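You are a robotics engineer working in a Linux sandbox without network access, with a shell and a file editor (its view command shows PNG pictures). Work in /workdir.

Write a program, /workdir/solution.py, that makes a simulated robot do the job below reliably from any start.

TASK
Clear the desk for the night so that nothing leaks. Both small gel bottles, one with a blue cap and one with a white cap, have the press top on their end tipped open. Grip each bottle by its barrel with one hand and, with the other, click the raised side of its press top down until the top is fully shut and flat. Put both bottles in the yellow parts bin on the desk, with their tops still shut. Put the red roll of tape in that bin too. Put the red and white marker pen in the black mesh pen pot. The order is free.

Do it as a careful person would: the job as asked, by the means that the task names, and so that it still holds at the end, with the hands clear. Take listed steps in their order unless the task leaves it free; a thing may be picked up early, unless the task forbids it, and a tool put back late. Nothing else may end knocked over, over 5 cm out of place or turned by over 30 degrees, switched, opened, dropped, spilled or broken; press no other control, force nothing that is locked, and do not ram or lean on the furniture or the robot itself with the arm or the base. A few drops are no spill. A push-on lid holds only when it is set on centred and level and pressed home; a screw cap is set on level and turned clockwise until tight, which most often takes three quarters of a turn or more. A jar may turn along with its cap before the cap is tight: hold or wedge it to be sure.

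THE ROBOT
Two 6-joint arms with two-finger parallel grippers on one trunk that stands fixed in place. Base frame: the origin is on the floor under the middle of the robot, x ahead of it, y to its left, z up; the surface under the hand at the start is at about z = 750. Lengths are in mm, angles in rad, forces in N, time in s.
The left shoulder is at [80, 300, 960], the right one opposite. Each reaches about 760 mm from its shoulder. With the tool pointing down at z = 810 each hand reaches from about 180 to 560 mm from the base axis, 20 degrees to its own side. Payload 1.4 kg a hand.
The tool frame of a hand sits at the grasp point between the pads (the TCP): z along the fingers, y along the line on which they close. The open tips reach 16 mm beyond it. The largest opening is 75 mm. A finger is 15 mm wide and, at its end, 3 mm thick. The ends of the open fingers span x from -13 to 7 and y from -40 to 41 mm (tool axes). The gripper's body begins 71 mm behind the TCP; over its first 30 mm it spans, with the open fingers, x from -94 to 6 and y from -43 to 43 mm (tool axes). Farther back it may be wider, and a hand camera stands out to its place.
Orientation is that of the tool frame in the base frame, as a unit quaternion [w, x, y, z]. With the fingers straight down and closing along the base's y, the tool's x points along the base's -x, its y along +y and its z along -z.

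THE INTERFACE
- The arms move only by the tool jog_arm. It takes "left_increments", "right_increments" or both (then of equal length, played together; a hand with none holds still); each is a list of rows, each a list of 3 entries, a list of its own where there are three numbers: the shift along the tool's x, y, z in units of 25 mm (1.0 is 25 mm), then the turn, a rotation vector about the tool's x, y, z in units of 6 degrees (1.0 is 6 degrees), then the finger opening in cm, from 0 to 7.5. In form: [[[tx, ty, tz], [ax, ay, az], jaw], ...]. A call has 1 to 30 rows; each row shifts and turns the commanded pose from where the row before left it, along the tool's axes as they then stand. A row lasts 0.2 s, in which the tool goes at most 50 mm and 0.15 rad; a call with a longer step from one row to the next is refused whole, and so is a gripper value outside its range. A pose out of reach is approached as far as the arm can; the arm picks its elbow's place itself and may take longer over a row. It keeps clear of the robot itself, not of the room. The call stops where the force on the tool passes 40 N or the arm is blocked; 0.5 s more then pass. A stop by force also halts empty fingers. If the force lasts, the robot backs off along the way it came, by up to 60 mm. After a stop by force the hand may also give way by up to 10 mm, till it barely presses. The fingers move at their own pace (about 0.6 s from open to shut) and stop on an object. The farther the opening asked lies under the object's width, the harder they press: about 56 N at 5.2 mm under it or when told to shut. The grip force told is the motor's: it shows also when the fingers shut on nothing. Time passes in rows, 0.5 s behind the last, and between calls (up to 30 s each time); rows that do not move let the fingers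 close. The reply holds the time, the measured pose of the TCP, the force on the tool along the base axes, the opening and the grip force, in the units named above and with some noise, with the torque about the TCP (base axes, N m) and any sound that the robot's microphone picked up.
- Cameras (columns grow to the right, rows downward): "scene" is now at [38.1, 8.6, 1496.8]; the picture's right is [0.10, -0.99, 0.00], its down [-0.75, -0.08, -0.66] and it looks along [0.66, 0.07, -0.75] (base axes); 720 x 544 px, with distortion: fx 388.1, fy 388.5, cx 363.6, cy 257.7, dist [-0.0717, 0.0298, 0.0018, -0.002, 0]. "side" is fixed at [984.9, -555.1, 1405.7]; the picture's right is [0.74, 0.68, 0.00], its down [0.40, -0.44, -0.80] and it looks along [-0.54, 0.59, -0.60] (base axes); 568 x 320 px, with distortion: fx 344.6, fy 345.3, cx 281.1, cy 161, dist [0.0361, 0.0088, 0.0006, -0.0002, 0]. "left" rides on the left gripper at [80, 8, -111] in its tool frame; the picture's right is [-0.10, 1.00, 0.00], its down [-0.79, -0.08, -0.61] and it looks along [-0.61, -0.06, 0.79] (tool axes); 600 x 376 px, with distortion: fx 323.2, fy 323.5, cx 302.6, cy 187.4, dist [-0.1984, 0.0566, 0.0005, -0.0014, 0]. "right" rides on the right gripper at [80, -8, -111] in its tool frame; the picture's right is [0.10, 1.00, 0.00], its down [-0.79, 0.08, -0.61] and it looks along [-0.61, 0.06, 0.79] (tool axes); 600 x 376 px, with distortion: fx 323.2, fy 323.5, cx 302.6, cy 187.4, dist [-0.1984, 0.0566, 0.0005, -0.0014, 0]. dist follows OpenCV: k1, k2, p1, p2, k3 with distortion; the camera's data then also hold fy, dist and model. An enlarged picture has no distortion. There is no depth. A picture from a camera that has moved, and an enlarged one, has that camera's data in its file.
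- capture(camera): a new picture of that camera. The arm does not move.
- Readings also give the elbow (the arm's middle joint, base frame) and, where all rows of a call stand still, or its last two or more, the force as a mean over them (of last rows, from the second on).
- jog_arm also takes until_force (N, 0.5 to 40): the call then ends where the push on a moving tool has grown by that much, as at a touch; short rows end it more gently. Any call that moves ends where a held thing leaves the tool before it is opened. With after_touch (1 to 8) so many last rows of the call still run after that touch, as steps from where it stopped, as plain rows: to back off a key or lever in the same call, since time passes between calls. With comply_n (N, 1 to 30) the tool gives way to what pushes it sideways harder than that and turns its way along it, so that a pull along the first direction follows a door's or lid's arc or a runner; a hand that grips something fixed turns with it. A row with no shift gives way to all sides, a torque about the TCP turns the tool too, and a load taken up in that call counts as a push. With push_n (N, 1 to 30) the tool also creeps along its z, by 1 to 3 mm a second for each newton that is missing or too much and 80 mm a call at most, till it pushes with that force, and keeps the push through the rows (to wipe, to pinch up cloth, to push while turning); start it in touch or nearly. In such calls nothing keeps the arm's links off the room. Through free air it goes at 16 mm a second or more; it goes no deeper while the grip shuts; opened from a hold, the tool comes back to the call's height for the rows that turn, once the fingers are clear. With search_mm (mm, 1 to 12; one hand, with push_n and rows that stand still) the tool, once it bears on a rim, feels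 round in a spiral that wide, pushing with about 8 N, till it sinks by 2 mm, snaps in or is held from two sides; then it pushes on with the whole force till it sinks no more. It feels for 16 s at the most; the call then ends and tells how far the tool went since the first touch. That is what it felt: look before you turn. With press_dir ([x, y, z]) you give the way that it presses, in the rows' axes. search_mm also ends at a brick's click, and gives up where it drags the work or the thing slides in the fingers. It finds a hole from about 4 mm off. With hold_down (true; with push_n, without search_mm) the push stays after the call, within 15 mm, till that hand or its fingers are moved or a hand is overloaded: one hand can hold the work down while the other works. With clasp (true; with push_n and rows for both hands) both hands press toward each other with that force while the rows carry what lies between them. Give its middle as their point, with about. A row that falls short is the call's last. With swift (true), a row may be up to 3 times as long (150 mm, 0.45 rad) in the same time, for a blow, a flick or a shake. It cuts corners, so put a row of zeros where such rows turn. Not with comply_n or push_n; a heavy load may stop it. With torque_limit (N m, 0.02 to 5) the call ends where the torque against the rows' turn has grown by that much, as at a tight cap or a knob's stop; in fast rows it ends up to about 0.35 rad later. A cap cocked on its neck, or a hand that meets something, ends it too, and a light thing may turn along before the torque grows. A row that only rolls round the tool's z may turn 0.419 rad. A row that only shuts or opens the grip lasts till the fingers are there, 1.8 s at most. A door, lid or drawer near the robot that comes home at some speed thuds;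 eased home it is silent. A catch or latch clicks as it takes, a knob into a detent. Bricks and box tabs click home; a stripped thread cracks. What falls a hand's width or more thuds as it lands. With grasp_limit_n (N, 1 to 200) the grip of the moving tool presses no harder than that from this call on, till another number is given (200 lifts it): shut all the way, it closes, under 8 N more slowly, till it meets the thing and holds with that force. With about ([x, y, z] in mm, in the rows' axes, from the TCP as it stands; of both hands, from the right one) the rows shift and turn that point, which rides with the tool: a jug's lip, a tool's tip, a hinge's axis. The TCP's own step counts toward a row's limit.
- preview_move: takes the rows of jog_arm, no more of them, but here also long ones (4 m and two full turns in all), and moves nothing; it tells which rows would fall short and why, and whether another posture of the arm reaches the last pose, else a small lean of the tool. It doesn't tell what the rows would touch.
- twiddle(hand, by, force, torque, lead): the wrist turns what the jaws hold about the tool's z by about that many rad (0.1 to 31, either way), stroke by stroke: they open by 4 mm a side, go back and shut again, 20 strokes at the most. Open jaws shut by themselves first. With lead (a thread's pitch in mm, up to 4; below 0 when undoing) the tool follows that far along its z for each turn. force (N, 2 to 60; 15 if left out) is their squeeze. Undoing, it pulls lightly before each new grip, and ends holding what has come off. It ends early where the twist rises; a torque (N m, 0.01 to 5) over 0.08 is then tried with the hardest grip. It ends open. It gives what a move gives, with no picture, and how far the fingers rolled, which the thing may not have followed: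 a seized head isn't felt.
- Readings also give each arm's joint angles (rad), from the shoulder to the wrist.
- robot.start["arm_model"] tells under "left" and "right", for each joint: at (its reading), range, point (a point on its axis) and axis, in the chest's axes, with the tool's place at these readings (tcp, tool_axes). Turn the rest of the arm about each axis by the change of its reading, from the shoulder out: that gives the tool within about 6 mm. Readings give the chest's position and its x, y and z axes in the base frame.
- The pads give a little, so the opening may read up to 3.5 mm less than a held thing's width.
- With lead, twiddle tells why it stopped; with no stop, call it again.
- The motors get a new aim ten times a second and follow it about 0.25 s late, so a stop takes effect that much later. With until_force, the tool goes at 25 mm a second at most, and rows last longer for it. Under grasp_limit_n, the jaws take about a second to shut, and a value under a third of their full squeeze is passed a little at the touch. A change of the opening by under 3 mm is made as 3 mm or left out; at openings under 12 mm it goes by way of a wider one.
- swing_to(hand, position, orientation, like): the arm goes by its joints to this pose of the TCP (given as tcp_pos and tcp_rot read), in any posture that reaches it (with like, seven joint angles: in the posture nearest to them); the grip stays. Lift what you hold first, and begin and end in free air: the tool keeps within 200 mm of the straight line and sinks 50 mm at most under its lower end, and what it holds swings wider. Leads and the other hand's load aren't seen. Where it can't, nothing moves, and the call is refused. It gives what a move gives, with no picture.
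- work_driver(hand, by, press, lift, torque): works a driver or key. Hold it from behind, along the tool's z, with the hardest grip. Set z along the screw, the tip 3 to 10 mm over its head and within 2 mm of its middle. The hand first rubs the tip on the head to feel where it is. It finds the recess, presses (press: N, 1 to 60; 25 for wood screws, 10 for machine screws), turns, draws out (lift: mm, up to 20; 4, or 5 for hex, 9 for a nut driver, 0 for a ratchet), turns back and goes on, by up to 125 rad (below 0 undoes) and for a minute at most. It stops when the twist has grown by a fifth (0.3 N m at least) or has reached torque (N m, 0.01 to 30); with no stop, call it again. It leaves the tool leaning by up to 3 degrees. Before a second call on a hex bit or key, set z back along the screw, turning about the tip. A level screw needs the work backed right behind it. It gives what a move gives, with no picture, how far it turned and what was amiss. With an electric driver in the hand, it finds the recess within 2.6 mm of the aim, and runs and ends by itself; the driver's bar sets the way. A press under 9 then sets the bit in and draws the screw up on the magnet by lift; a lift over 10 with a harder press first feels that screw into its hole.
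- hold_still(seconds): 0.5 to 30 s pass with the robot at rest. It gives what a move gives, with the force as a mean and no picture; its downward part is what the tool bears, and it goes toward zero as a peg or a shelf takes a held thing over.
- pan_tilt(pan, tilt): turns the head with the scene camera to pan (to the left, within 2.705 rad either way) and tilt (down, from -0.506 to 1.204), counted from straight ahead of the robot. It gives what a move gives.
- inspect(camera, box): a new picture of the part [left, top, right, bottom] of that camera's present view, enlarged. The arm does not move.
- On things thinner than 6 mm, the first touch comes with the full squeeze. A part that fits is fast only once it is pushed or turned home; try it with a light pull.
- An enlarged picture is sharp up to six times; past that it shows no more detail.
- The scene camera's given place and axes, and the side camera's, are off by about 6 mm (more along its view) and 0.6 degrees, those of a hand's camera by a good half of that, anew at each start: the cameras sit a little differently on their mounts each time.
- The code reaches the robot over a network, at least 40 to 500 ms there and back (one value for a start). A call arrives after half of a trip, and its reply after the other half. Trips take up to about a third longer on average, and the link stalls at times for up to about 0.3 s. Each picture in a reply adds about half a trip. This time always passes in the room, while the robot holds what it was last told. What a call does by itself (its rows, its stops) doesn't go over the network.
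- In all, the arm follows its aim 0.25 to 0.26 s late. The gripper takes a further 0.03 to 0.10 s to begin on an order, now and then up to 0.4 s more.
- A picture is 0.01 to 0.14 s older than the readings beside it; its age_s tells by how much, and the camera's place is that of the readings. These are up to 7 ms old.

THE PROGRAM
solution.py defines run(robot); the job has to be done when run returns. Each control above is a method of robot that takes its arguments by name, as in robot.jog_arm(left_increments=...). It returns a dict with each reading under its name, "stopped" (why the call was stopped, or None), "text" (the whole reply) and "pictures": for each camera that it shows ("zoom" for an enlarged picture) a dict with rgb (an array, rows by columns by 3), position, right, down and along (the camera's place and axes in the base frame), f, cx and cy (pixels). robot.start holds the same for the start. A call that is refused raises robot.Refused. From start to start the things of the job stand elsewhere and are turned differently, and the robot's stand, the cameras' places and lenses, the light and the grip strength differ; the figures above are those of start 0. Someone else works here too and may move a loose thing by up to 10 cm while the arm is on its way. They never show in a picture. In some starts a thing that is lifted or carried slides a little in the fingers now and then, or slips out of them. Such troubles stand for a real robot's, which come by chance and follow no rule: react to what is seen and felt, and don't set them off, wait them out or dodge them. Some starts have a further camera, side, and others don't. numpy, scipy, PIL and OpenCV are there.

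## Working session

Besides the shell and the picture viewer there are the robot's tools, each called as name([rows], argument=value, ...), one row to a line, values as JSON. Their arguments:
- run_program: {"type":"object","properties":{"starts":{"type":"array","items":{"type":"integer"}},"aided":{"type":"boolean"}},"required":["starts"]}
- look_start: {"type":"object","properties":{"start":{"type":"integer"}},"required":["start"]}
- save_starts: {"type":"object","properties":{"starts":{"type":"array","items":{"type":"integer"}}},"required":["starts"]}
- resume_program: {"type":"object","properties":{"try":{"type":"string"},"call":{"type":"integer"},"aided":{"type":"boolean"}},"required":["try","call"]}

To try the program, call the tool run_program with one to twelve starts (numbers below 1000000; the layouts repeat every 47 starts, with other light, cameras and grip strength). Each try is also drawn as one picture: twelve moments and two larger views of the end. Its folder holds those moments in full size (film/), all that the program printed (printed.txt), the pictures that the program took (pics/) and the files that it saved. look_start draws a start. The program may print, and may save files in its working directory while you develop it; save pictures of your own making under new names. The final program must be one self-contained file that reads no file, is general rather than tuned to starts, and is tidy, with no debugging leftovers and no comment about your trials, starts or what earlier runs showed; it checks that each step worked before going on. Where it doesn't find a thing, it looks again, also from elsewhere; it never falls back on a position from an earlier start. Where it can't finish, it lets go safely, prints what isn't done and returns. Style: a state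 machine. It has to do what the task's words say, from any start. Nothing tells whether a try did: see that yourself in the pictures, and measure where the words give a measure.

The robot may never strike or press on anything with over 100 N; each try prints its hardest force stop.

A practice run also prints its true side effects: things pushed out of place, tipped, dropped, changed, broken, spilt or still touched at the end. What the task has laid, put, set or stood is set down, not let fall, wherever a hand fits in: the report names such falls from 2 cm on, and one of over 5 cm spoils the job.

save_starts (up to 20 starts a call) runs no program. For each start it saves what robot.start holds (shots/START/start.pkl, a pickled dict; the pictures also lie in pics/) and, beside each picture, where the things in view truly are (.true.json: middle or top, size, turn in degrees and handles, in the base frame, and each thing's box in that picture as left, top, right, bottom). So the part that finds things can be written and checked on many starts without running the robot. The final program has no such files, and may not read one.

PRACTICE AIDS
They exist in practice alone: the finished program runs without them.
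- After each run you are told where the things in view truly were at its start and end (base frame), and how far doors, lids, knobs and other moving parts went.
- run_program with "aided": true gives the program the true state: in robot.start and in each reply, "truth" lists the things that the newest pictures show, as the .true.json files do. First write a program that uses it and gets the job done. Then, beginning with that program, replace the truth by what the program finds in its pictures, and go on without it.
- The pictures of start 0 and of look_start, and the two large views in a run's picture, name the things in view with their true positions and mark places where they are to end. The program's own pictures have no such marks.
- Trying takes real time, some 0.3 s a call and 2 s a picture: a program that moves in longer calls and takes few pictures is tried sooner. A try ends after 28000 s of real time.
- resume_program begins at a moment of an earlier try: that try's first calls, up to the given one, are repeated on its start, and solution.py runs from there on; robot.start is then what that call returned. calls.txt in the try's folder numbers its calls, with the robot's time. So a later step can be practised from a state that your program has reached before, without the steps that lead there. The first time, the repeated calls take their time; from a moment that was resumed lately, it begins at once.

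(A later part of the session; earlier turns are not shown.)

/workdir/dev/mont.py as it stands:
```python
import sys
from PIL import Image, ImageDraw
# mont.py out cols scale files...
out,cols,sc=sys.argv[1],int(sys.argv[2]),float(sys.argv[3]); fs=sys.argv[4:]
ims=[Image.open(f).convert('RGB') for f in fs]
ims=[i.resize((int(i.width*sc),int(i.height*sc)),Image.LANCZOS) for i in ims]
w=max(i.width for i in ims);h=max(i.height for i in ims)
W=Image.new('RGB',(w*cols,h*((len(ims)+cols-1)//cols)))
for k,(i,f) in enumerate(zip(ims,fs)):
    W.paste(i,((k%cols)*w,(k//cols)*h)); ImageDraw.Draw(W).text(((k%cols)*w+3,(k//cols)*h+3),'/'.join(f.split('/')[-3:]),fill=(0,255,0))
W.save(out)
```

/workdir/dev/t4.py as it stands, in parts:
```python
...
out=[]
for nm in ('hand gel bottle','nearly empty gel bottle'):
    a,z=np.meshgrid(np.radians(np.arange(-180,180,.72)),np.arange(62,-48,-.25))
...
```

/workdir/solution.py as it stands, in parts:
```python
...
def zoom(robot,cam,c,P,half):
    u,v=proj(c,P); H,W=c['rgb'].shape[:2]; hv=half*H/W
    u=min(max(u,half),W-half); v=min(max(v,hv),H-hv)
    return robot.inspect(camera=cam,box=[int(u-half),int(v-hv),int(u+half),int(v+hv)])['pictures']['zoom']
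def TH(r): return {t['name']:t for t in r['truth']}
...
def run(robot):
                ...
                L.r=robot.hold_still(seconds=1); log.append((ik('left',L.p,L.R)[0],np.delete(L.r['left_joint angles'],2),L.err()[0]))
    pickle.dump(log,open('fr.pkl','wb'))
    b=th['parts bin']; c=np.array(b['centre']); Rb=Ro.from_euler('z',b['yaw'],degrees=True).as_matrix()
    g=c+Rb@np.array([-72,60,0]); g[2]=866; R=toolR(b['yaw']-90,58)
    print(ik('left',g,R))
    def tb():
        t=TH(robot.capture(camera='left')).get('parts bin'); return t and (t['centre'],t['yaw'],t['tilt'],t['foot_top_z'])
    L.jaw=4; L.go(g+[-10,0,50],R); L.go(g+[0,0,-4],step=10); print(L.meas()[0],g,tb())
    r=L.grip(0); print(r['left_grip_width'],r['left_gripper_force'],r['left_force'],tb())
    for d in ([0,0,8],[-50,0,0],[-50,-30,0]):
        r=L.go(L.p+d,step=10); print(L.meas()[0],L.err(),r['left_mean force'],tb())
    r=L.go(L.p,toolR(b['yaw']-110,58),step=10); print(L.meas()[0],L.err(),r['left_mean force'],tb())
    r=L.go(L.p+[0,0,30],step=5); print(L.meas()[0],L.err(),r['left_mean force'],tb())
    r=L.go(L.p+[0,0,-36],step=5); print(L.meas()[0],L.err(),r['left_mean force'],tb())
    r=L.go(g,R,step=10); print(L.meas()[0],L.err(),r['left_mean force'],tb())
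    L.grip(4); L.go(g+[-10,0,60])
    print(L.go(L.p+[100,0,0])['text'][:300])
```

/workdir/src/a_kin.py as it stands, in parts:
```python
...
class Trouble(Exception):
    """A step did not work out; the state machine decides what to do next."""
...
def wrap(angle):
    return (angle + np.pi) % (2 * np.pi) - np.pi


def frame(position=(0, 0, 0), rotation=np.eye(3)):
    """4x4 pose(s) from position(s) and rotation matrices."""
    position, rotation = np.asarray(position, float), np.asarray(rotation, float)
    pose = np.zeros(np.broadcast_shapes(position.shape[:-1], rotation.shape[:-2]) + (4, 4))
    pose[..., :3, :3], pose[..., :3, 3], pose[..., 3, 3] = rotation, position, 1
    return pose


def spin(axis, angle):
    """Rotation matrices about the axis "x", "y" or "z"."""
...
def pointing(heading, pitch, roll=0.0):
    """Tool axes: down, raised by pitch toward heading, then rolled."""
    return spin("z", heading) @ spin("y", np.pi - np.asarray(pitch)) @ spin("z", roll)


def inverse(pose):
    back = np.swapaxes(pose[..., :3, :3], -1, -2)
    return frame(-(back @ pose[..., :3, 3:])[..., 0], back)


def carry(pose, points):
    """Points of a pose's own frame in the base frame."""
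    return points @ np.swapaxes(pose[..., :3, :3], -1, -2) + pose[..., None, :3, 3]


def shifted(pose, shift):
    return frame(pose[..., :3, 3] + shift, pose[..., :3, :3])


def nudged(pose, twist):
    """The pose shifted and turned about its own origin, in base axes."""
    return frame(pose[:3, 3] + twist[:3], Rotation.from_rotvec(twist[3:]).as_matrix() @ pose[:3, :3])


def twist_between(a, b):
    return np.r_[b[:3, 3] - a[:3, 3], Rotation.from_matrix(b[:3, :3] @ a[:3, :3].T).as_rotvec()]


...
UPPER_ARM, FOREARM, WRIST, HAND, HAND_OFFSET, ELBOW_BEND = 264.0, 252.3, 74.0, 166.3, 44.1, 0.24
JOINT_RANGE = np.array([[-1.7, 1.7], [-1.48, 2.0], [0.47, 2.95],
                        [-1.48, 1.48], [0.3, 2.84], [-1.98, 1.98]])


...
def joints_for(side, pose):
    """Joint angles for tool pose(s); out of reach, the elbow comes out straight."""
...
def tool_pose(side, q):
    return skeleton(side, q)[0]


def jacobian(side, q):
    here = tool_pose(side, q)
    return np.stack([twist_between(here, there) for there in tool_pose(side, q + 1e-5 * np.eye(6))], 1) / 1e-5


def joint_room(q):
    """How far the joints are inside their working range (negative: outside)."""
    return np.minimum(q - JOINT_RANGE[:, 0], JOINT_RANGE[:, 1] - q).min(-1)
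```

```bash
cd /workdir; cat > src/b_arm.py <<'EOF'

# --------------------------------------------------------------- arm motion

STICTION = np.array([0.004, 0.012, 0.012, 0.007, 0.006, 0.004])
MOST_STICTION = np.array([0.009, 0.028, 0.028, 0.018, 0.013, 0.009])
STIFFNESS = np.array([200.0, 200.0, 200.0, 40.0, 40.0, 40.0]) * 1000


class Arm:
    """One arm, steered in true joint angles (readings plus calibrated offsets)."""

    def __init__(self, robot, side, offsets):
        self.robot, self.side, self.offsets = robot, side, offsets
        self.take(robot.start)
        self.jaw = self.width
        self.aim = self.read.copy()
        self.sag = np.zeros(6)

    def take(self, reply):
        self.reply = reply
        self.read = np.delete(np.array(reply[self.side + "_joint angles"], float), 2)
        self.width = reply[self.side + "_grip_width"]

    @property
    def q(self):
        return self.read + self.offsets

    @property
    def pose(self):
        return tool_pose(self.side, self.q)

    def resync(self):
        """Give the controller an absolute aim, so that relative rows start from a known pose."""
        aim = self.read.copy()
        aim[2] = max(aim[2], JOINT_RANGE[2, 0] - 0.05)
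        pose = tool_pose(self.side, aim)
        x, y, z, w = Rotation.from_matrix(pose[:3, :3]).as_quat().tolist()
        try:
            self.take(self.robot.swing_to(hand=self.side, position=pose[:3, 3].tolist(),
                                          orientation=[w, x, y, z], like=np.insert(aim, 2, 0).tolist()))
        except self.robot.Refused as why:
            print('resync refused', why)
        self.aim = aim

    def rows(self, aims):
        """jog_arm rows through the aims, and the aim that each row ends at."""
        rows, ends, last = [], [], self.aim
        for aim in aims:
            span = twist_between(tool_pose(self.side, last), tool_pose(self.side, aim))
            count = 1 + int(max(np.linalg.norm(span[:3]) / 46, np.linalg.norm(span[3:]) / 0.14))
            steps = np.linspace(last, aim, count + 1)
            poses = tool_pose(self.side, steps)
            for step in inverse(poses[:-1]) @ poses[1:]:
                turn = np.degrees(Rotation.from_matrix(step[:3, :3]).as_rotvec()) / 6
                rows.append([(step[:3, 3] / 25).tolist(), turn.tolist(), self.jaw / 10])
            ends += list(steps[1:])
            last = aim
        return rows, ends

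    def send(self, aims, **options):
        """Run the aims; returns what the robot said."""
        rows, ends = self.rows(aims)
        said = ""
        for i in range(0, len(rows), 30):
            self.take(self.robot.jog_arm(**{self.side + "_increments": rows[i:i + 30]}, **options))
            self.aim = ends[min(i + 30, len(rows)) - 1]
            said += self.reply["text"]
            if self.reply["stopped"]:
                self.aim = self.read.copy()
                raise Trouble(f"the {self.side} arm was stopped: {self.reply['stopped']}")
        return said

    def lead(self, path):
        """Aims for a path, leading each joint by the friction that it will trail by."""
        aims, last = [], self.q
        lag = np.clip(self.aim - self.read - self.sag, -MOST_STICTION, MOST_STICTION)
        for q in path:
            way = np.sign(q - last)
            pulled = way * np.maximum(STICTION, lag * way)
            lag = lag + np.clip(np.abs(q - last) / 0.002, 0, 1) * (pulled - lag)
            aims.append(q - self.offsets + self.sag + lag)
            aims[-1][2] = max(aims[-1][2], ELBOW_BEND + 0.15)
            last = q
        return aims

    def follow(self, path):
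        """Move through free air."""
        self.send(self.lead(path))
        lag = self.aim - self.read - self.sag
        self.sag += lag - np.clip(lag, -MOST_STICTION, MOST_STICTION)

    def line(self, goal, step=25.0):
        """Joint path of a straight move of the tool."""
        span = twist_between(self.pose, goal)
        count = 1 + int(max(np.linalg.norm(span[:3]), 300 * np.linalg.norm(span[3:])) / step)
        return joints_for(self.side, np.array([nudged(self.pose, span * (i + 1) / count) for i in range(count)]))

    def miss(self, goal):
        span = twist_between(self.pose, goal)
        return max(np.linalg.norm(span[:3]), 80 * np.linalg.norm(span[3:]))

    def glide(self, goal, within=2.0, step=25.0):
        """Go straight to a pose and close in on it; returns the miss that is left."""
        self.follow(self.line(goal, step))
        for _ in range(4):
            if self.miss(goal) <= within:
                break
            self.follow([joints_for(self.side, goal)])
        return self.miss(goal)

    def push(self, force, rows=4):
        """Load the joints so that the tool presses with this force, without sliding aside."""
        extra = jacobian(self.side, self.q)[:3].T @ force / STIFFNESS
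        return self.send([self.aim + extra * (i + 1) / rows for i in range(rows)] + [self.aim + extra])

    def fingers(self, opening, squeeze=200.0):
        self.jaw = opening
        self.send([self.aim] * 2, grasp_limit_n=squeeze)
        return self.width

EOF
cat > dev/p1.py <<'EOF'
import pickle
def TH(r): return {t['name']:t for t in r['truth']}
def proj(c,P):
    d=np.asarray(P,float)-c['position']; x=d@c['right']/(d@c['along']); y=d@c['down']/(d@c['along'])
    if 'dist' in c:
        k1,k2,p1,p2,k3=c['dist']; r2=x*x+y*y; f=1+k1*r2+k2*r2*r2+k3*r2**3
        x,y=x*f+2*p1*x*y+p2*(r2+2*x*x),y*f+p1*(r2+2*y*y)+2*p2*x*y
    return np.stack([c['cx']+c['f']*x,c['cy']+c.get('fy',c['f'])*y],-1)
def zoom(robot,cam,c,P,half):
    u,v=proj(c,P); H,W=c['rgb'].shape[:2]; hv=half*H/W
    u=min(max(u,half),W-half); v=min(max(v,hv),H-hv)
    return robot.inspect(camera=cam,box=[int(u-half),int(v-hv),int(u+half),int(v+hv)])
def run(robot):
    np.set_printoptions(precision=1,suppress=True,linewidth=200); rad=np.radians
    L=Arm(robot,'left',np.array([-0.0114,0.0517,-0.073,0.0779,0.025,0.0284])); R=Arm(robot,'right',np.array([0.0014,-0.0033,0.0065,0.0024,0.0096,-0.002]))
    log=[]
    def lg(a): log.append((a.side,a.aim.copy(),a.read.copy(),a.reply[a.side+'_force'],a.reply[a.side+'_ft_torque']))
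    def tt(cam='scene'):
        r=robot.capture(camera=cam); t=TH(r)
        for n in ('nearly empty gel bottle','white press top'):
            if n in t: print('   ',n,{k:v for k,v in t[n].items() if k in('centre','yaw','tilt','now')})
        return t,r['pictures'][cam]
    def J(a,T):
        q=joints_for(a.side,T); assert joint_room(q)>-.05,(q,); a.follow([q]); lg(a)
    L.resync(); R.resync(); print(L.reply['clock'])
    th=TH(robot.start); b=th['nearly empty gel bottle']; c=np.array(b['centre'][:2]+[843.])
    print(th['white press top'])
    R.glide(shifted(R.pose,[0,0,120]),20);L.glide(shifted(L.pose,[0,0,80]),20)
    # holder heading -105: bottle local x along -105 or 75
    d=wrap(rad(-105-b['yaw'])); G=frame(c,pointing(0,0,-rad(10)))
    L.jaw=50; J(L,shifted(G,[0,0,60])); print(L.glide(G,1.5)); lg(L); print(L.fingers(0,15),L.reply['left_gripper_force']); tt('left')
    L.glide(shifted(G,[0,0,25]),5)
    st=np.array([450,100,843.]); P=frame(st,spin('z',d)@G[:3,:3]); print(L.glide(shifted(P,[0,0,25]),2)); print(L.glide(P,1.5,10)); L.fingers(50); L.glide(shifted(P,[0,0,70]),10)
    t,_=tt('left'); b=t['nearly empty gel bottle']; c=np.array(b['centre'][:2]+[0.]); h=rad(b['yaw'])
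    H=frame(c+[0,0,808],pointing(h,rad(50),np.pi)); A=shifted(H,-45*H[:3,2]+[0,0,10])
    L.glide(shifted(L.pose,[0,0,100]),20)
    J(L,shifted(A,[0,0,120])); print(L.glide(A,3)); print(L.glide(H,1.5,15)); print(L.fingers(0,12),L.reply['left_gripper_force']); lg(L)
    t,pl=tt('left'); b=t['nearly empty gel bottle']; c=np.array(b['centre'][:2]+[0.]); h=rad(b['yaw']); y=spin('z',h)[:,1]
    Rp=pointing(h+np.pi,rad(30),0); tip=c+7*y+[0,0,864]
    Pp=frame(tip-Rp@np.array([7,0,16.]),Rp); print(joints_for('right',Pp))
    R.jaw=0; J(R,shifted(Pp,[0,-40,60])); print(robot.preview_move(right_increments=R.rows(R.line(shifted(Pp,[0,0,-30])))[0])['text'][:200])
    print(R.glide(Pp,1)); lg(R); t,pr=tt('right'); zoom(robot,'right',pr,tip,70); zoom(robot,'left',pl,tip,90)
    print(R.glide(shifted(Pp,[0,0,-7]),1.5,4))
    for i in range(7):
        s=R.push(np.array([0,0,-3.]),2); lg(R)
        print(i,carry(R.pose,np.array([[7,0,16.]]))[0]-c,R.reply['right_force'],L.reply['left_force'],s[s.find('heard'):][:40] if 'heard' in s else '')
        t=TH(zoom(robot,'left',pl,tip,90)); print('   ',t.get('white press top',{}).get('now'),t.get('nearly empty gel bottle',{}).get('tilt'))
    R.push(np.array([0,0,21.]),2); R.glide(shifted(Pp,[0,0,20]),5); t,pr=tt('right'); zoom(robot,'right',pr,tip,70); zoom(robot,'left',pl,tip,90)
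    print(L.fingers(0,200),L.reply['left_gripper_force']); tt()
    pickle.dump(log,open('log.pkl','wb')); print(R.reply['text'])
EOF
cat src/a_kin.py src/b_arm.py dev/p1.py > solution.py
```

```text
(no output)
```

run_program(starts=[3], aided=true)

```text
start 3: the program crashed; ended at 36 s after 31 calls; force stops 0; side effects: none; picture: runs/010_start3/film.png
truly, at the start (base frame, mm): hand gel bottle middle [556.0, -57.0, 794.0], turned 2.0 degrees; blue press top middle [556.0, -57.0, 850.0], turned to 20.0 degrees (shut 0.0, open 20.0); parts bin middle [645.0, 83.0, 812.0], turned 36.0 degrees; nearly empty gel bottle middle [396.0, 164.0, 794.0], turned -28.0 degrees; white press top middle [396.0, 164.0, 850.0], turned to 20.0 degrees (shut 0.0, open 20.0); insulating tape middle [296.0, 132.0, 759.0], turned -15.0 degrees; marker pen middle [410.0, 48.0, 759.0], turned -23.0 degrees; pen pot middle [571.0, 296.0, 799.0], turned 171.0 degrees; white gel bottle cap middle [396.0, 164.0, 836.0], turned -28.0 degrees; rechargeable battery middle [359.0, 400.0, 778.0], turned 140.0 degrees; rechargeable battery middle [385.0, 426.0, 778.0], turned 29.0 degrees; rechargeable battery middle [334.0, 426.0, 778.0], turned 103.0 degrees; rechargeable battery middle [359.0, 451.0, 778.0], turned -8.0 degrees; battery rack middle [346.0, 438.0, 761.0], turned -45.0 degrees; rechargeable battery middle [308.0, 451.0, 778.0], turned 66.0 degrees; rechargeable battery middle [334.0, 477.0, 778.0], turned -45.0 degrees
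truly, at the end (base frame, mm): hand gel bottle middle [556.0, -57.0, 794.0], turned 2.0 degrees; blue press top middle [556.0, -57.0, 850.0], turned to 20.0 degrees (shut 0.0, open 20.0); parts bin middle [645.0, 83.0, 812.0], turned 36.0 degrees; nearly empty gel bottle middle [450.0, 97.0, 794.0], turned -105.0 degrees; white press top middle [450.0, 97.0, 850.0], turned to 20.0 degrees (shut 0.0, open 20.0); insulating tape middle [296.0, 132.0, 759.0], turned -15.0 degrees; marker pen middle [410.0, 48.0, 759.0], turned -23.0 degrees; pen pot middle [571.0, 296.0, 799.0], turned 171.0 degrees; gel bottle cap middle [556.0, -57.0, 836.0], turned 2.0 degrees; rechargeable battery middle [359.0, 400.0, 778.0], turned 140.0 degrees; rechargeable battery middle [334.0, 426.0, 778.0], turned 103.0 degrees; rechargeable battery middle [385.0, 426.0, 778.0], turned 29.0 degrees; rechargeable battery middle [359.0, 451.0, 778.0], turned -8.0 degrees; rechargeable battery middle [308.0, 451.0, 778.0], turned 66.0 degrees; rechargeable battery middle [334.0, 477.0, 778.0], turned -45.0 degrees; battery rack middle [346.0, 438.0, 761.0], turned -45.0 degrees
truly, parts that move: blue press top turns from 0 (shut) to 20 (open) degrees: 20 at the start, 20 to 20 on the way, 20 at the end; white press top turns from 0 (shut) to 20 (open) degrees: 20 at the start, 20 to 20 on the way, 20 at the end; test button slides from 0 (shut) to 2 (open) mm: -0 at the start, -0 to -0 on the way, -0 at the end
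0.9
{'name': 'white press top', 'centre': [396.0, 164.0, 850.0], 'handles': [[392.0, 158.0, 849.0]], 'moves': 'turns', 'axis': [0.88, -0.47, 0.0], 'pivot': [396.0, 164.0, 849.0], 'now': 20.0, 'shut_open': [0.0, 20.0]}
0.6271513764823059
22.8 13.0
    nearly empty gel bottle {'centre': [396.0, 165.0, 795.0], 'yaw': -28.0, 'tilt': 1}
    white press top {'centre': [396.0, 165.0, 850.0], 'now': 20.0}
1.6946413675416307
4.899790266194713
    nearly empty gel bottle {'centre': [450.0, 97.0, 794.0], 'yaw': -105.0, 'tilt': 0}
    white press top {'centre': [450.0, 97.0, 850.0], 'now': 20.0}
Traceback (most recent call last):
  File "solution.py", line 303, in run
    J(L,shifted(A,[0,0,120])); print(L.glide(A,3)); print(L.glide(H,1.5,15)); print(L.fingers(0,12),L.reply['left_gripper_force']); lg(L)
                                     ~~~~~~~^^^^^
  File "solution.py", line 254, in glide
    self.follow([joints_for(self.side, goal)])
    ~~~~~~~~~~~^^^^^^^^^^^^^^^^^^^^^^^^^^^^^^^
  File "solution.py", line 234, in follow
    self.send(self.lead(path))
    ~~~~~~~~~^^^^^^^^^^^^^^^^^
  File "solution.py", line 211, in send
    self.take(self.robot.jog_arm(**{self.side + "_increments": rows[i:i + 30]}, **options))
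              ~~~~~~~~~~~~~~~~~~^^^^^^^^^^^^^^^^^^^^^^^^^^^^^^^^^^^^^^^^^^^^^^^^^^^^^^^^^^
Refused: row 1 steps farther than a row can; nothing moved
```

```bash
cd /workdir; tail -8 runs/010_start3/calls.txt | cut -c1-260
```

```text
23 25.8 s jog_arm
24 26.6 s jog_arm
25 27.3 s jog_arm
26 28.1 s jog_arm
27 29.2 s jog_arm
28 30.1 s jog_arm
29 34.0 s jog_arm
30 35.8 s jog_arm
```

View /workdir/runs/010_start3/film.png

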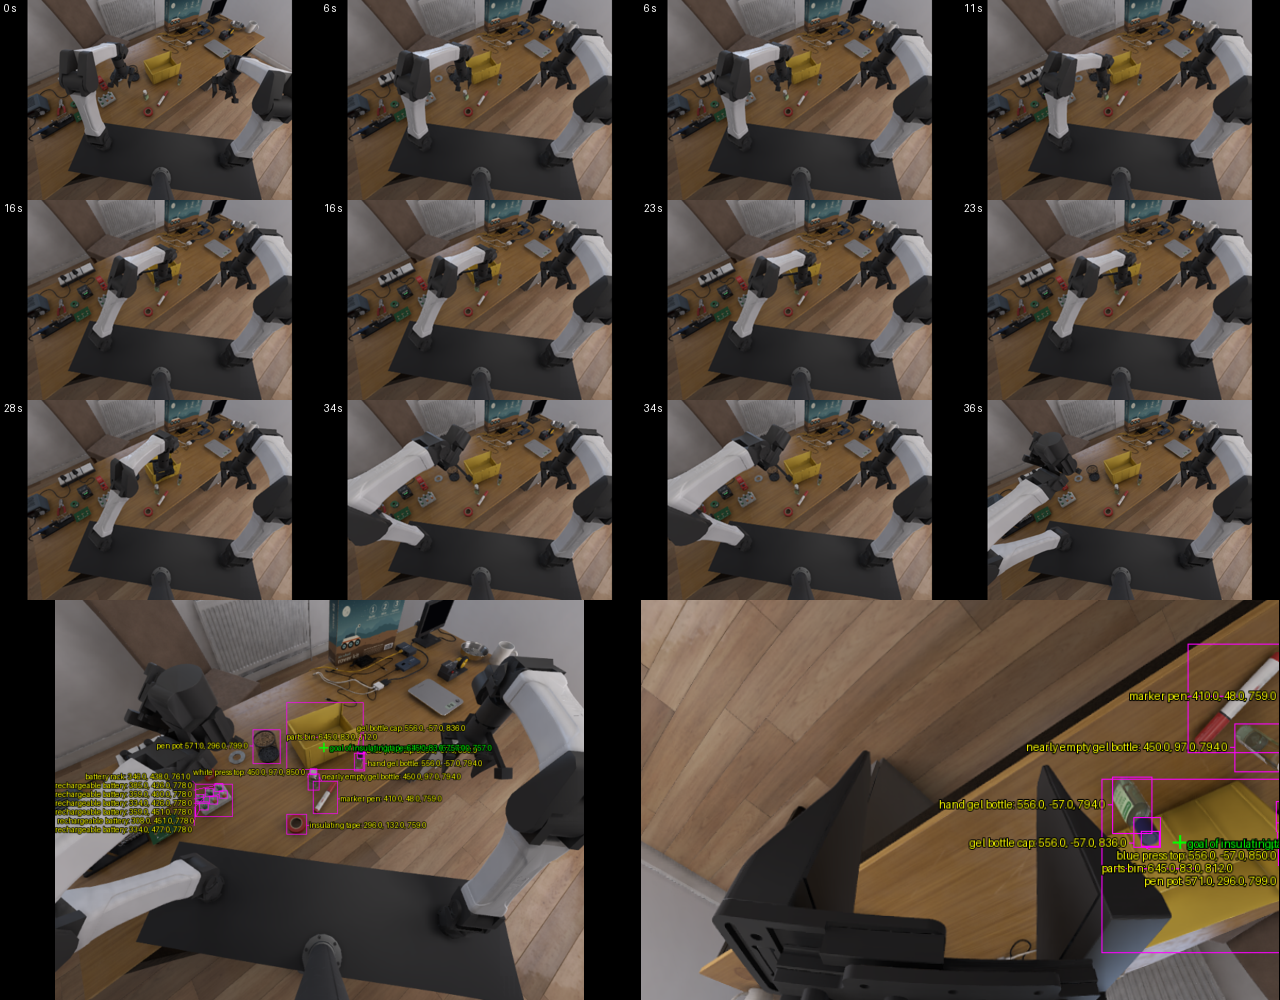

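```bash
cd /workdir; python3 - <<'EOF'
s=open('src/b_arm.py').read()
old=s[s.index("            span = twist_between(tool_pose(self.side, last)"):s.index("            ends += list")]
new='''            for count in range(1, 200):
                steps = np.linspace(last, aim, count + 1)
                poses = tool_pose(self.side, steps)
                moves = inverse(poses[:-1]) @ poses[1:]
                turns = Rotation.from_matrix(moves[:, :3, :3]).as_rotvec()
                if np.linalg.norm(moves[:, :3, 3], axis=1).max() < 48 and np.linalg.norm(turns, axis=1).max() < 0.145:
                    break
            rows += [[(move[:3, 3] / 25).tolist(), (np.degrees(turn) / 6).tolist(), self.jaw / 10]
                     for move, turn in zip(moves, turns)]
'''
open('src/b_arm.py','w').write(s.replace(old,new))
s=open('dev/p1.py').read()
s=s.replace("a.follow([q]); lg(a)","print('J',np.degrees(a.q),np.degrees(q),robot.preview_move(**{a.side+'_increments':a.rows([q-a.offsets])[0][:30]})['text'][:300]); a.follow([q]); lg(a); print(np.degrees(a.q)); assert np.abs(a.q-q).max()<.1,a.reply['text']")
open('dev/p1.py','w').write(s)
EOF
cat src/a_kin.py src/b_arm.py dev/p1.py > solution.py
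```

```text
(no output)
```

run_program(starts=[3], aided=true)

```text
start 3: the program crashed; ended at 27 s after 27 calls; force stops 0; side effects: none; picture: runs/011_start3/film.png
truly, at the start (base frame, mm): hand gel bottle middle [556.0, -57.0, 794.0], turned 2.0 degrees; blue press top middle [556.0, -57.0, 850.0], turned to 20.0 degrees (shut 0.0, open 20.0); parts bin middle [645.0, 83.0, 812.0], turned 36.0 degrees; nearly empty gel bottle middle [396.0, 164.0, 794.0], turned -28.0 degrees; white press top middle [396.0, 164.0, 850.0], turned to 20.0 degrees (shut 0.0, open 20.0); insulating tape middle [296.0, 132.0, 759.0], turned -15.0 degrees; marker pen middle [410.0, 48.0, 759.0], turned -23.0 degrees; pen pot middle [571.0, 296.0, 799.0], turned 171.0 degrees; white gel bottle cap middle [396.0, 164.0, 836.0], turned -28.0 degrees; rechargeable battery middle [359.0, 400.0, 778.0], turned 140.0 degrees; rechargeable battery middle [385.0, 426.0, 778.0], turned 29.0 degrees; rechargeable battery middle [334.0, 426.0, 778.0], turned 103.0 degrees; rechargeable battery middle [359.0, 451.0, 778.0], turned -8.0 degrees; battery rack middle [346.0, 438.0, 761.0], turned -45.0 degrees; rechargeable battery middle [308.0, 451.0, 778.0], turned 66.0 degrees; rechargeable battery middle [334.0, 477.0, 778.0], turned -45.0 degrees
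truly, at the end (base frame, mm): hand gel bottle middle [556.0, -57.0, 794.0], turned 2.0 degrees; blue press top middle [556.0, -57.0, 850.0], turned to 20.0 degrees (shut 0.0, open 20.0); parts bin middle [645.0, 83.0, 812.0], turned 36.0 degrees; nearly empty gel bottle middle [451.0, 96.0, 794.0], turned -105.0 degrees; white press top middle [451.0, 96.0, 850.0], turned to 20.0 degrees (shut 0.0, open 20.0); insulating tape middle [296.0, 132.0, 759.0], turned -15.0 degrees; marker pen middle [410.0, 48.0, 759.0], turned -23.0 degrees; pen pot middle [571.0, 296.0, 799.0], turned 171.0 degrees; white gel bottle cap middle [451.0, 96.0, 836.0], turned -105.0 degrees; gel bottle cap middle [556.0, -57.0, 836.0], turned 2.0 degrees; rechargeable battery middle [359.0, 400.0, 778.0], turned 140.0 degrees; rechargeable battery middle [385.0, 426.0, 778.0], turned 29.0 degrees; rechargeable battery middle [334.0, 426.0, 778.0], turned 103.0 degrees; large steel washer middle [542.0, 419.0, 752.0], turned -45.0 degrees; battery rack middle [346.0, 438.0, 761.0], turned -45.0 degrees; rechargeable battery middle [359.0, 451.0, 778.0], turned -8.0 degrees
truly, parts that move: blue press top turns from 0 (shut) to 20 (open) degrees: 20 at the start, 20 to 20 on the way, 20 at the end; white press top turns from 0 (shut) to 20 (open) degrees: 20 at the start, 20 to 20 on the way, 20 at the end; test button slides from 0 (shut) to 2 (open) mm: -0 at the start, -0 to -0 on the way, -0 at the end
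ottle {'centre': [451.0, 96.0, 794.0], 'yaw': -105.0, 'tilt': 0}
    white press top {'centre': [451.0, 96.0, 850.0], 'now': 20.0}
J [ 30.6  51.4  39.6  89.1  89.7 -36.6] [ 2.6 45.7 65.5 83.1 41.6 71.2] left hand would fall short: row 18, 19 (row 18: joint 6 at its end (1 is at the shoulder); short by 8.0 mm and 0.052 rad; no clear posture reaches the last pose from here; it does with the tool turned by [0.262, 0.035, 0.017] rad about the base axes)
[ 30.2  51.4  39.6  89.1  87.8 -34.9]
Traceback (most recent call last):
  File "solution.py", line 305, in run
    J(L,shifted(A,[0,0,120])); print(L.glide(A,3)); print(L.glide(H,1.5,15)); print(L.fingers(0,12),L.reply['left_gripper_force']); lg(L)
    ~^^^^^^^^^^^^^^^^^^^^^^^^
  File "solution.py", line 292, in J
    q=joints_for(a.side,T); assert joint_room(q)>-.05,(q,); print('J',np.degrees(a.q),np.degrees(q),robot.preview_move(**{a.side+'_increments':a.rows([q-a.offsets])[0][:30]})['text'][:300]); a.follow([q]); lg(a); print(np.degrees(a.q)); assert np.abs(a.q-q).max()<.1,a.reply['text']
                                                                                                                                                                                                                                                    ^^^^^^^^^^^^^^^^^^^^^^
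AssertionError: clock: 27.4
left_tcp_pos: [448.2, 87.0, 942.6]
left_tcp_rot: [0.028, 0.555, 0.831, -0.03]
left_force: [1.2, -2.1, -0.5]
left_ft_torque: [-0.2, -0.33, -0.05]
left_grip_width: 49.9
left_gripper_force: 0.1
left_joint angles: [0.538, 0.845, 0.0, 0.764, 1.478, 1.508, -0.637]
left_elbow: [247.1, 189.1, 1135.0]
left hand out of reach, approached as far as the arm can: row 1 (row 1: joint 4 at its end (1 is at the shoulder); short by 2.0 mm and 0.07 rad)
right_tcp_pos: [398.5, -297.1, 1004.1]
right_tcp_rot: [0.003, -0.005, 1.0, 0.003]
right_force: [-2.9, 0.3, -1.8]
right_ft_torque: [-0.01, 0.0, 0.02]
right_grip_width: 75.0
right_gripper_force: 0.1
right_joint angles: [0.007, 0.442, 0.0, 1.187, 1.508, 1.566, -0.003]
right_elbow: [193.0, -299.0, 1199.0]
left joints allow a turn about the tool's z of: [1.396, 0.0]
chest position: [-0.0, -0.0, 959.9]
chest axes: [[1.0, 0.0, 0.0], [0.0, 1.0, 0.0], [0.0, 0.0, 1.0]]
head pan, tilt: [0.129, 1.042]
```

```bash
cd /workdir; python3 - <<'EOF'
s=open('src/b_arm.py').read()
s=s.replace('''            aims.append(q - self.offsets + self.sag + lag)
            aims[-1][2] = max(aims[-1][2], ELBOW_BEND + 0.15)
''','''            aims.append(np.clip(q - self.offsets + self.sag + lag, *JOINT_STOPS.T))
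''')
s=s.replace('''        aim = self.read.copy()
        aim[2] = max(aim[2], JOINT_RANGE[2, 0] - 0.05)
''','''        aim = np.clip(self.read, *JOINT_STOPS.T)
''')
s=s.replace('''            if self.reply["stopped"]:
                self.aim = self.read.copy()
                raise Trouble(f"the {self.side} arm was stopped: {self.reply['stopped']}")
''','''            if self.reply["stopped"] or "out of reach" in self.reply["text"]:
                why = self.reply["stopped"] or [l for l in self.reply["text"].split("\\n") if "out of reach" in l]
                self.resync()
                raise Trouble(f"the {self.side} arm was stopped: {why}")
''')
open('src/b_arm.py','w').write(s)
s=open('src/a_kin.py').read()
s=s.replace('''JOINT_RANGE = np.array([[-1.7, 1.7], [-1.48, 2.0], [0.47, 2.95],
                        [-1.48, 1.48], [0.3, 2.84], [-1.98, 1.98]])
''','''JOINT_STOPS = np.array([[-1.7, 1.7], [-1.5, 2.03], [0.38, 3.0],
                        [-1.52, 1.52], [0.25, 2.89], [-2.04, 2.04]])
JOINT_RANGE = JOINT_STOPS + np.outer([0.05, 0.05, 0.09, 0.04, 0.05, 0.05], [1, -1])
''')
open('src/a_kin.py','w').write(s)
s=open('dev/p1.py').read()
s=s.replace("    L.glide(shifted(L.pose,[0,0,100]),20)\n","").replace("J(L,shifted(A,[0,0,120]))","J(L,shifted(A,[0,0,90]))").replace("joint_room(q)>-.05","joint_room(q-a.offsets)>-.05")
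s=s.replace("R.glide(shifted(R.pose,[0,0,120]),20);L.glide(shifted(L.pose,[0,0,80]),20)","R.glide(shifted(R.pose,[0,0,60]),20);L.glide(shifted(L.pose,[0,0,40]),20)").replace("L.glide(shifted(P,[0,0,70]),10)","L.glide(shifted(P,[0,0,50]),10)")
open('dev/p1.py','w').write(s)
EOF
cat src/a_kin.py src/b_arm.py dev/p1.py > solution.py
```

```text
(no output)
```

run_program(starts=[3], aided=true)

```text
start 3: the program crashed; ended at 43 s after 42 calls; force stops 0; side effects: old gel bottle is still touched; pen pot is still touched; picture: runs/012_start3/film.png
truly, at the start (base frame, mm): hand gel bottle middle [556.0, -57.0, 794.0], turned 2.0 degrees; blue press top middle [556.0, -57.0, 850.0], turned to 20.0 degrees (shut 0.0, open 20.0); parts bin middle [645.0, 83.0, 812.0], turned 36.0 degrees; nearly empty gel bottle middle [396.0, 164.0, 794.0], turned -28.0 degrees; white press top middle [396.0, 164.0, 850.0], turned to 20.0 degrees (shut 0.0, open 20.0); insulating tape middle [296.0, 132.0, 759.0], turned -15.0 degrees; marker pen middle [410.0, 48.0, 759.0], turned -23.0 degrees; pen pot middle [571.0, 296.0, 799.0], turned 171.0 degrees; white gel bottle cap middle [396.0, 164.0, 836.0], turned -28.0 degrees; rechargeable battery middle [359.0, 400.0, 778.0], turned 140.0 degrees; rechargeable battery middle [385.0, 426.0, 778.0], turned 29.0 degrees; rechargeable battery middle [334.0, 426.0, 778.0], turned 103.0 degrees; rechargeable battery middle [359.0, 451.0, 778.0], turned -8.0 degrees; battery rack middle [346.0, 438.0, 761.0], turned -45.0 degrees; rechargeable battery middle [308.0, 451.0, 778.0], turned 66.0 degrees; rechargeable battery middle [334.0, 477.0, 778.0], turned -45.0 degrees
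truly, at the end (base frame, mm): hand gel bottle middle [556.0, -57.0, 794.0], turned 2.0 degrees; blue press top middle [556.0, -57.0, 850.0], turned to 20.0 degrees (shut 0.0, open 20.0); parts bin middle [645.0, 83.0, 812.0], turned 36.0 degrees; nearly empty gel bottle middle [459.0, 111.0, 795.0], turned -104.0 degrees; white press top middle [460.0, 112.0, 850.0], turned to 20.0 degrees (shut 0.0, open 20.0); insulating tape middle [296.0, 132.0, 759.0], turned -15.0 degrees; marker pen middle [410.0, 48.0, 759.0], turned -23.0 degrees; pen pot middle [572.0, 299.0, 799.0], turned 172.0 degrees; white gel bottle cap middle [460.0, 112.0, 836.0], turned -104.0 degrees; gel bottle cap middle [556.0, -57.0, 836.0], turned 2.0 degrees; rechargeable battery middle [359.0, 400.0, 778.0], turned 140.0 degrees; rechargeable battery middle [385.0, 426.0, 778.0], turned 29.0 degrees; large steel washer middle [542.0, 419.0, 752.0], turned -45.0 degrees; rechargeable battery middle [334.0, 426.0, 778.0], turned 103.0 degrees; battery rack middle [346.0, 438.0, 761.0], turned -45.0 degrees; rechargeable battery middle [359.0, 451.0, 778.0], turned -8.0 degrees
truly, parts that move: blue press top turns from 0 (shut) to 20 (open) degrees: 20 at the start, 20 to 20 on the way, 20 at the end; white press top turns from 0 (shut) to 20 (open) degrees: 20 at the start, 20 to 20 on the way, 20 at the end
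0.9
{'name': 'white press top', 'centre': [396.0, 164.0, 850.0], 'handles': [[392.0, 158.0, 849.0]], 'moves': 'turns', 'axis': [0.88, -0.47, 0.0], 'pivot': [396.0, 164.0, 849.0], 'now': 20.0, 'shut_open': [0.0, 20.0]}
J [-0.1 28.1 82.  72.8 91.3  1.3] [18.7 30.1 84.  65.9 90.  28.7] every row is in reach
[18.8 30.1 84.5 65.7 89.8 28.6]
1.274188861523171
22.6 12.2
    nearly empty gel bottle {'centre': [396.0, 163.0, 795.0], 'yaw': -28.0, 'tilt': 1}
    white press top {'centre': [396.0, 163.0, 850.0], 'now': 20.0}
0.5903498111068592
0.9013199336009039
    nearly empty gel bottle {'centre': [451.0, 102.0, 794.0], 'yaw': -105.0, 'tilt': 0}
    white press top {'centre': [451.0, 102.0, 850.0], 'now': 20.0}
J [ 30.5  49.3  54.6  76.1  90.  -36.5] [ 1.9 47.3 69.6 78.3 41.8 70. ] every row is in reach
[ 1.6 47.4 69.8 79.6 42.1 69.9]
2.905897358807825
1.444594362532293
24.4 8.9
    nearly empty gel bottle {'centre': [453.0, 102.0, 795.0], 'yaw': -105.0, 'tilt': 2}
    white press top {'centre': [455.0, 101.0, 850.0], 'now': 20.0}
[ 0.7  1.   0.8  0.9  1.3 -0.5]
J [ 0.4 24.2 83.3 72.4 90.3 -0.4] [ 39.1  49.   45.4  60.6  72.9 -32.1] every row is in reach
[ 39.4  48.9  45.3  60.   73.  -31.9]
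every row is in reach
17.56684638468412
    nearly empty gel bottle {'centre': [457.0, 110.0, 795.0], 'yaw': -104.0, 'tilt': 2}
    white press top {'centre': [459.0, 111.0, 850.0], 'now': 20.0}
resync refused it found no way there; nothing moved
Traceback (most recent call last):
  File "solution.py", line 310, in run
    print(R.glide(shifted(Pp,[0,0,-7]),1.5,4))
          ~~~~~~~^^^^^^^^^^^^^^^^^^^^^^^^^^^^
  File "solution.py", line 256, in glide
    self.follow([joints_for(self.side, goal)])
    ~~~~~~~~~~~^^^^^^^^^^^^^^^^^^^^^^^^^^^^^^^
  File "solution.py", line 236, in follow
    self.send(self.lead(path))
    ~~~~~~~~~^^^^^^^^^^^^^^^^^
  File "solution.py", line 219, in send
    raise Trouble(f"the {self.side} arm was stopped: {why}")
<run_path>.Trouble: the right arm was stopped: ['right hand out of reach, approached as far as the arm can: row 1 (row 1: the arm would meet the other arm; short by 20.0 mm and 0.052 rad)']
```

```bash
cd /workdir; ls runs/012_start3/pics runs/012_start3/film; python3 dev/mont.py view/a.png 2 1.0 $(ls runs/012_start3/pics/*.png | tail -4)
```

```text
runs/012_start3/film:
00_0s.png
01_5s.png
02_5s.png
03_11s.png
04_16s.png
05_24s.png
06_24s.png
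07_29s.png
08_35s.png
09_41s.png
10_41s.png
11_43s.png

runs/012_start3/pics:
000_left.json
000_left.png
000_right.json
000_right.png
000_scene.json
000_scene.png
000_side.json
000_side.png
011_left.json
011_left.png
021_left.json
021_left.png
032_left.json
032_left.png
042_right.json
042_right.png
043_zoom.json
043_zoom.png
044_zoom.json
044_zoom.png
```

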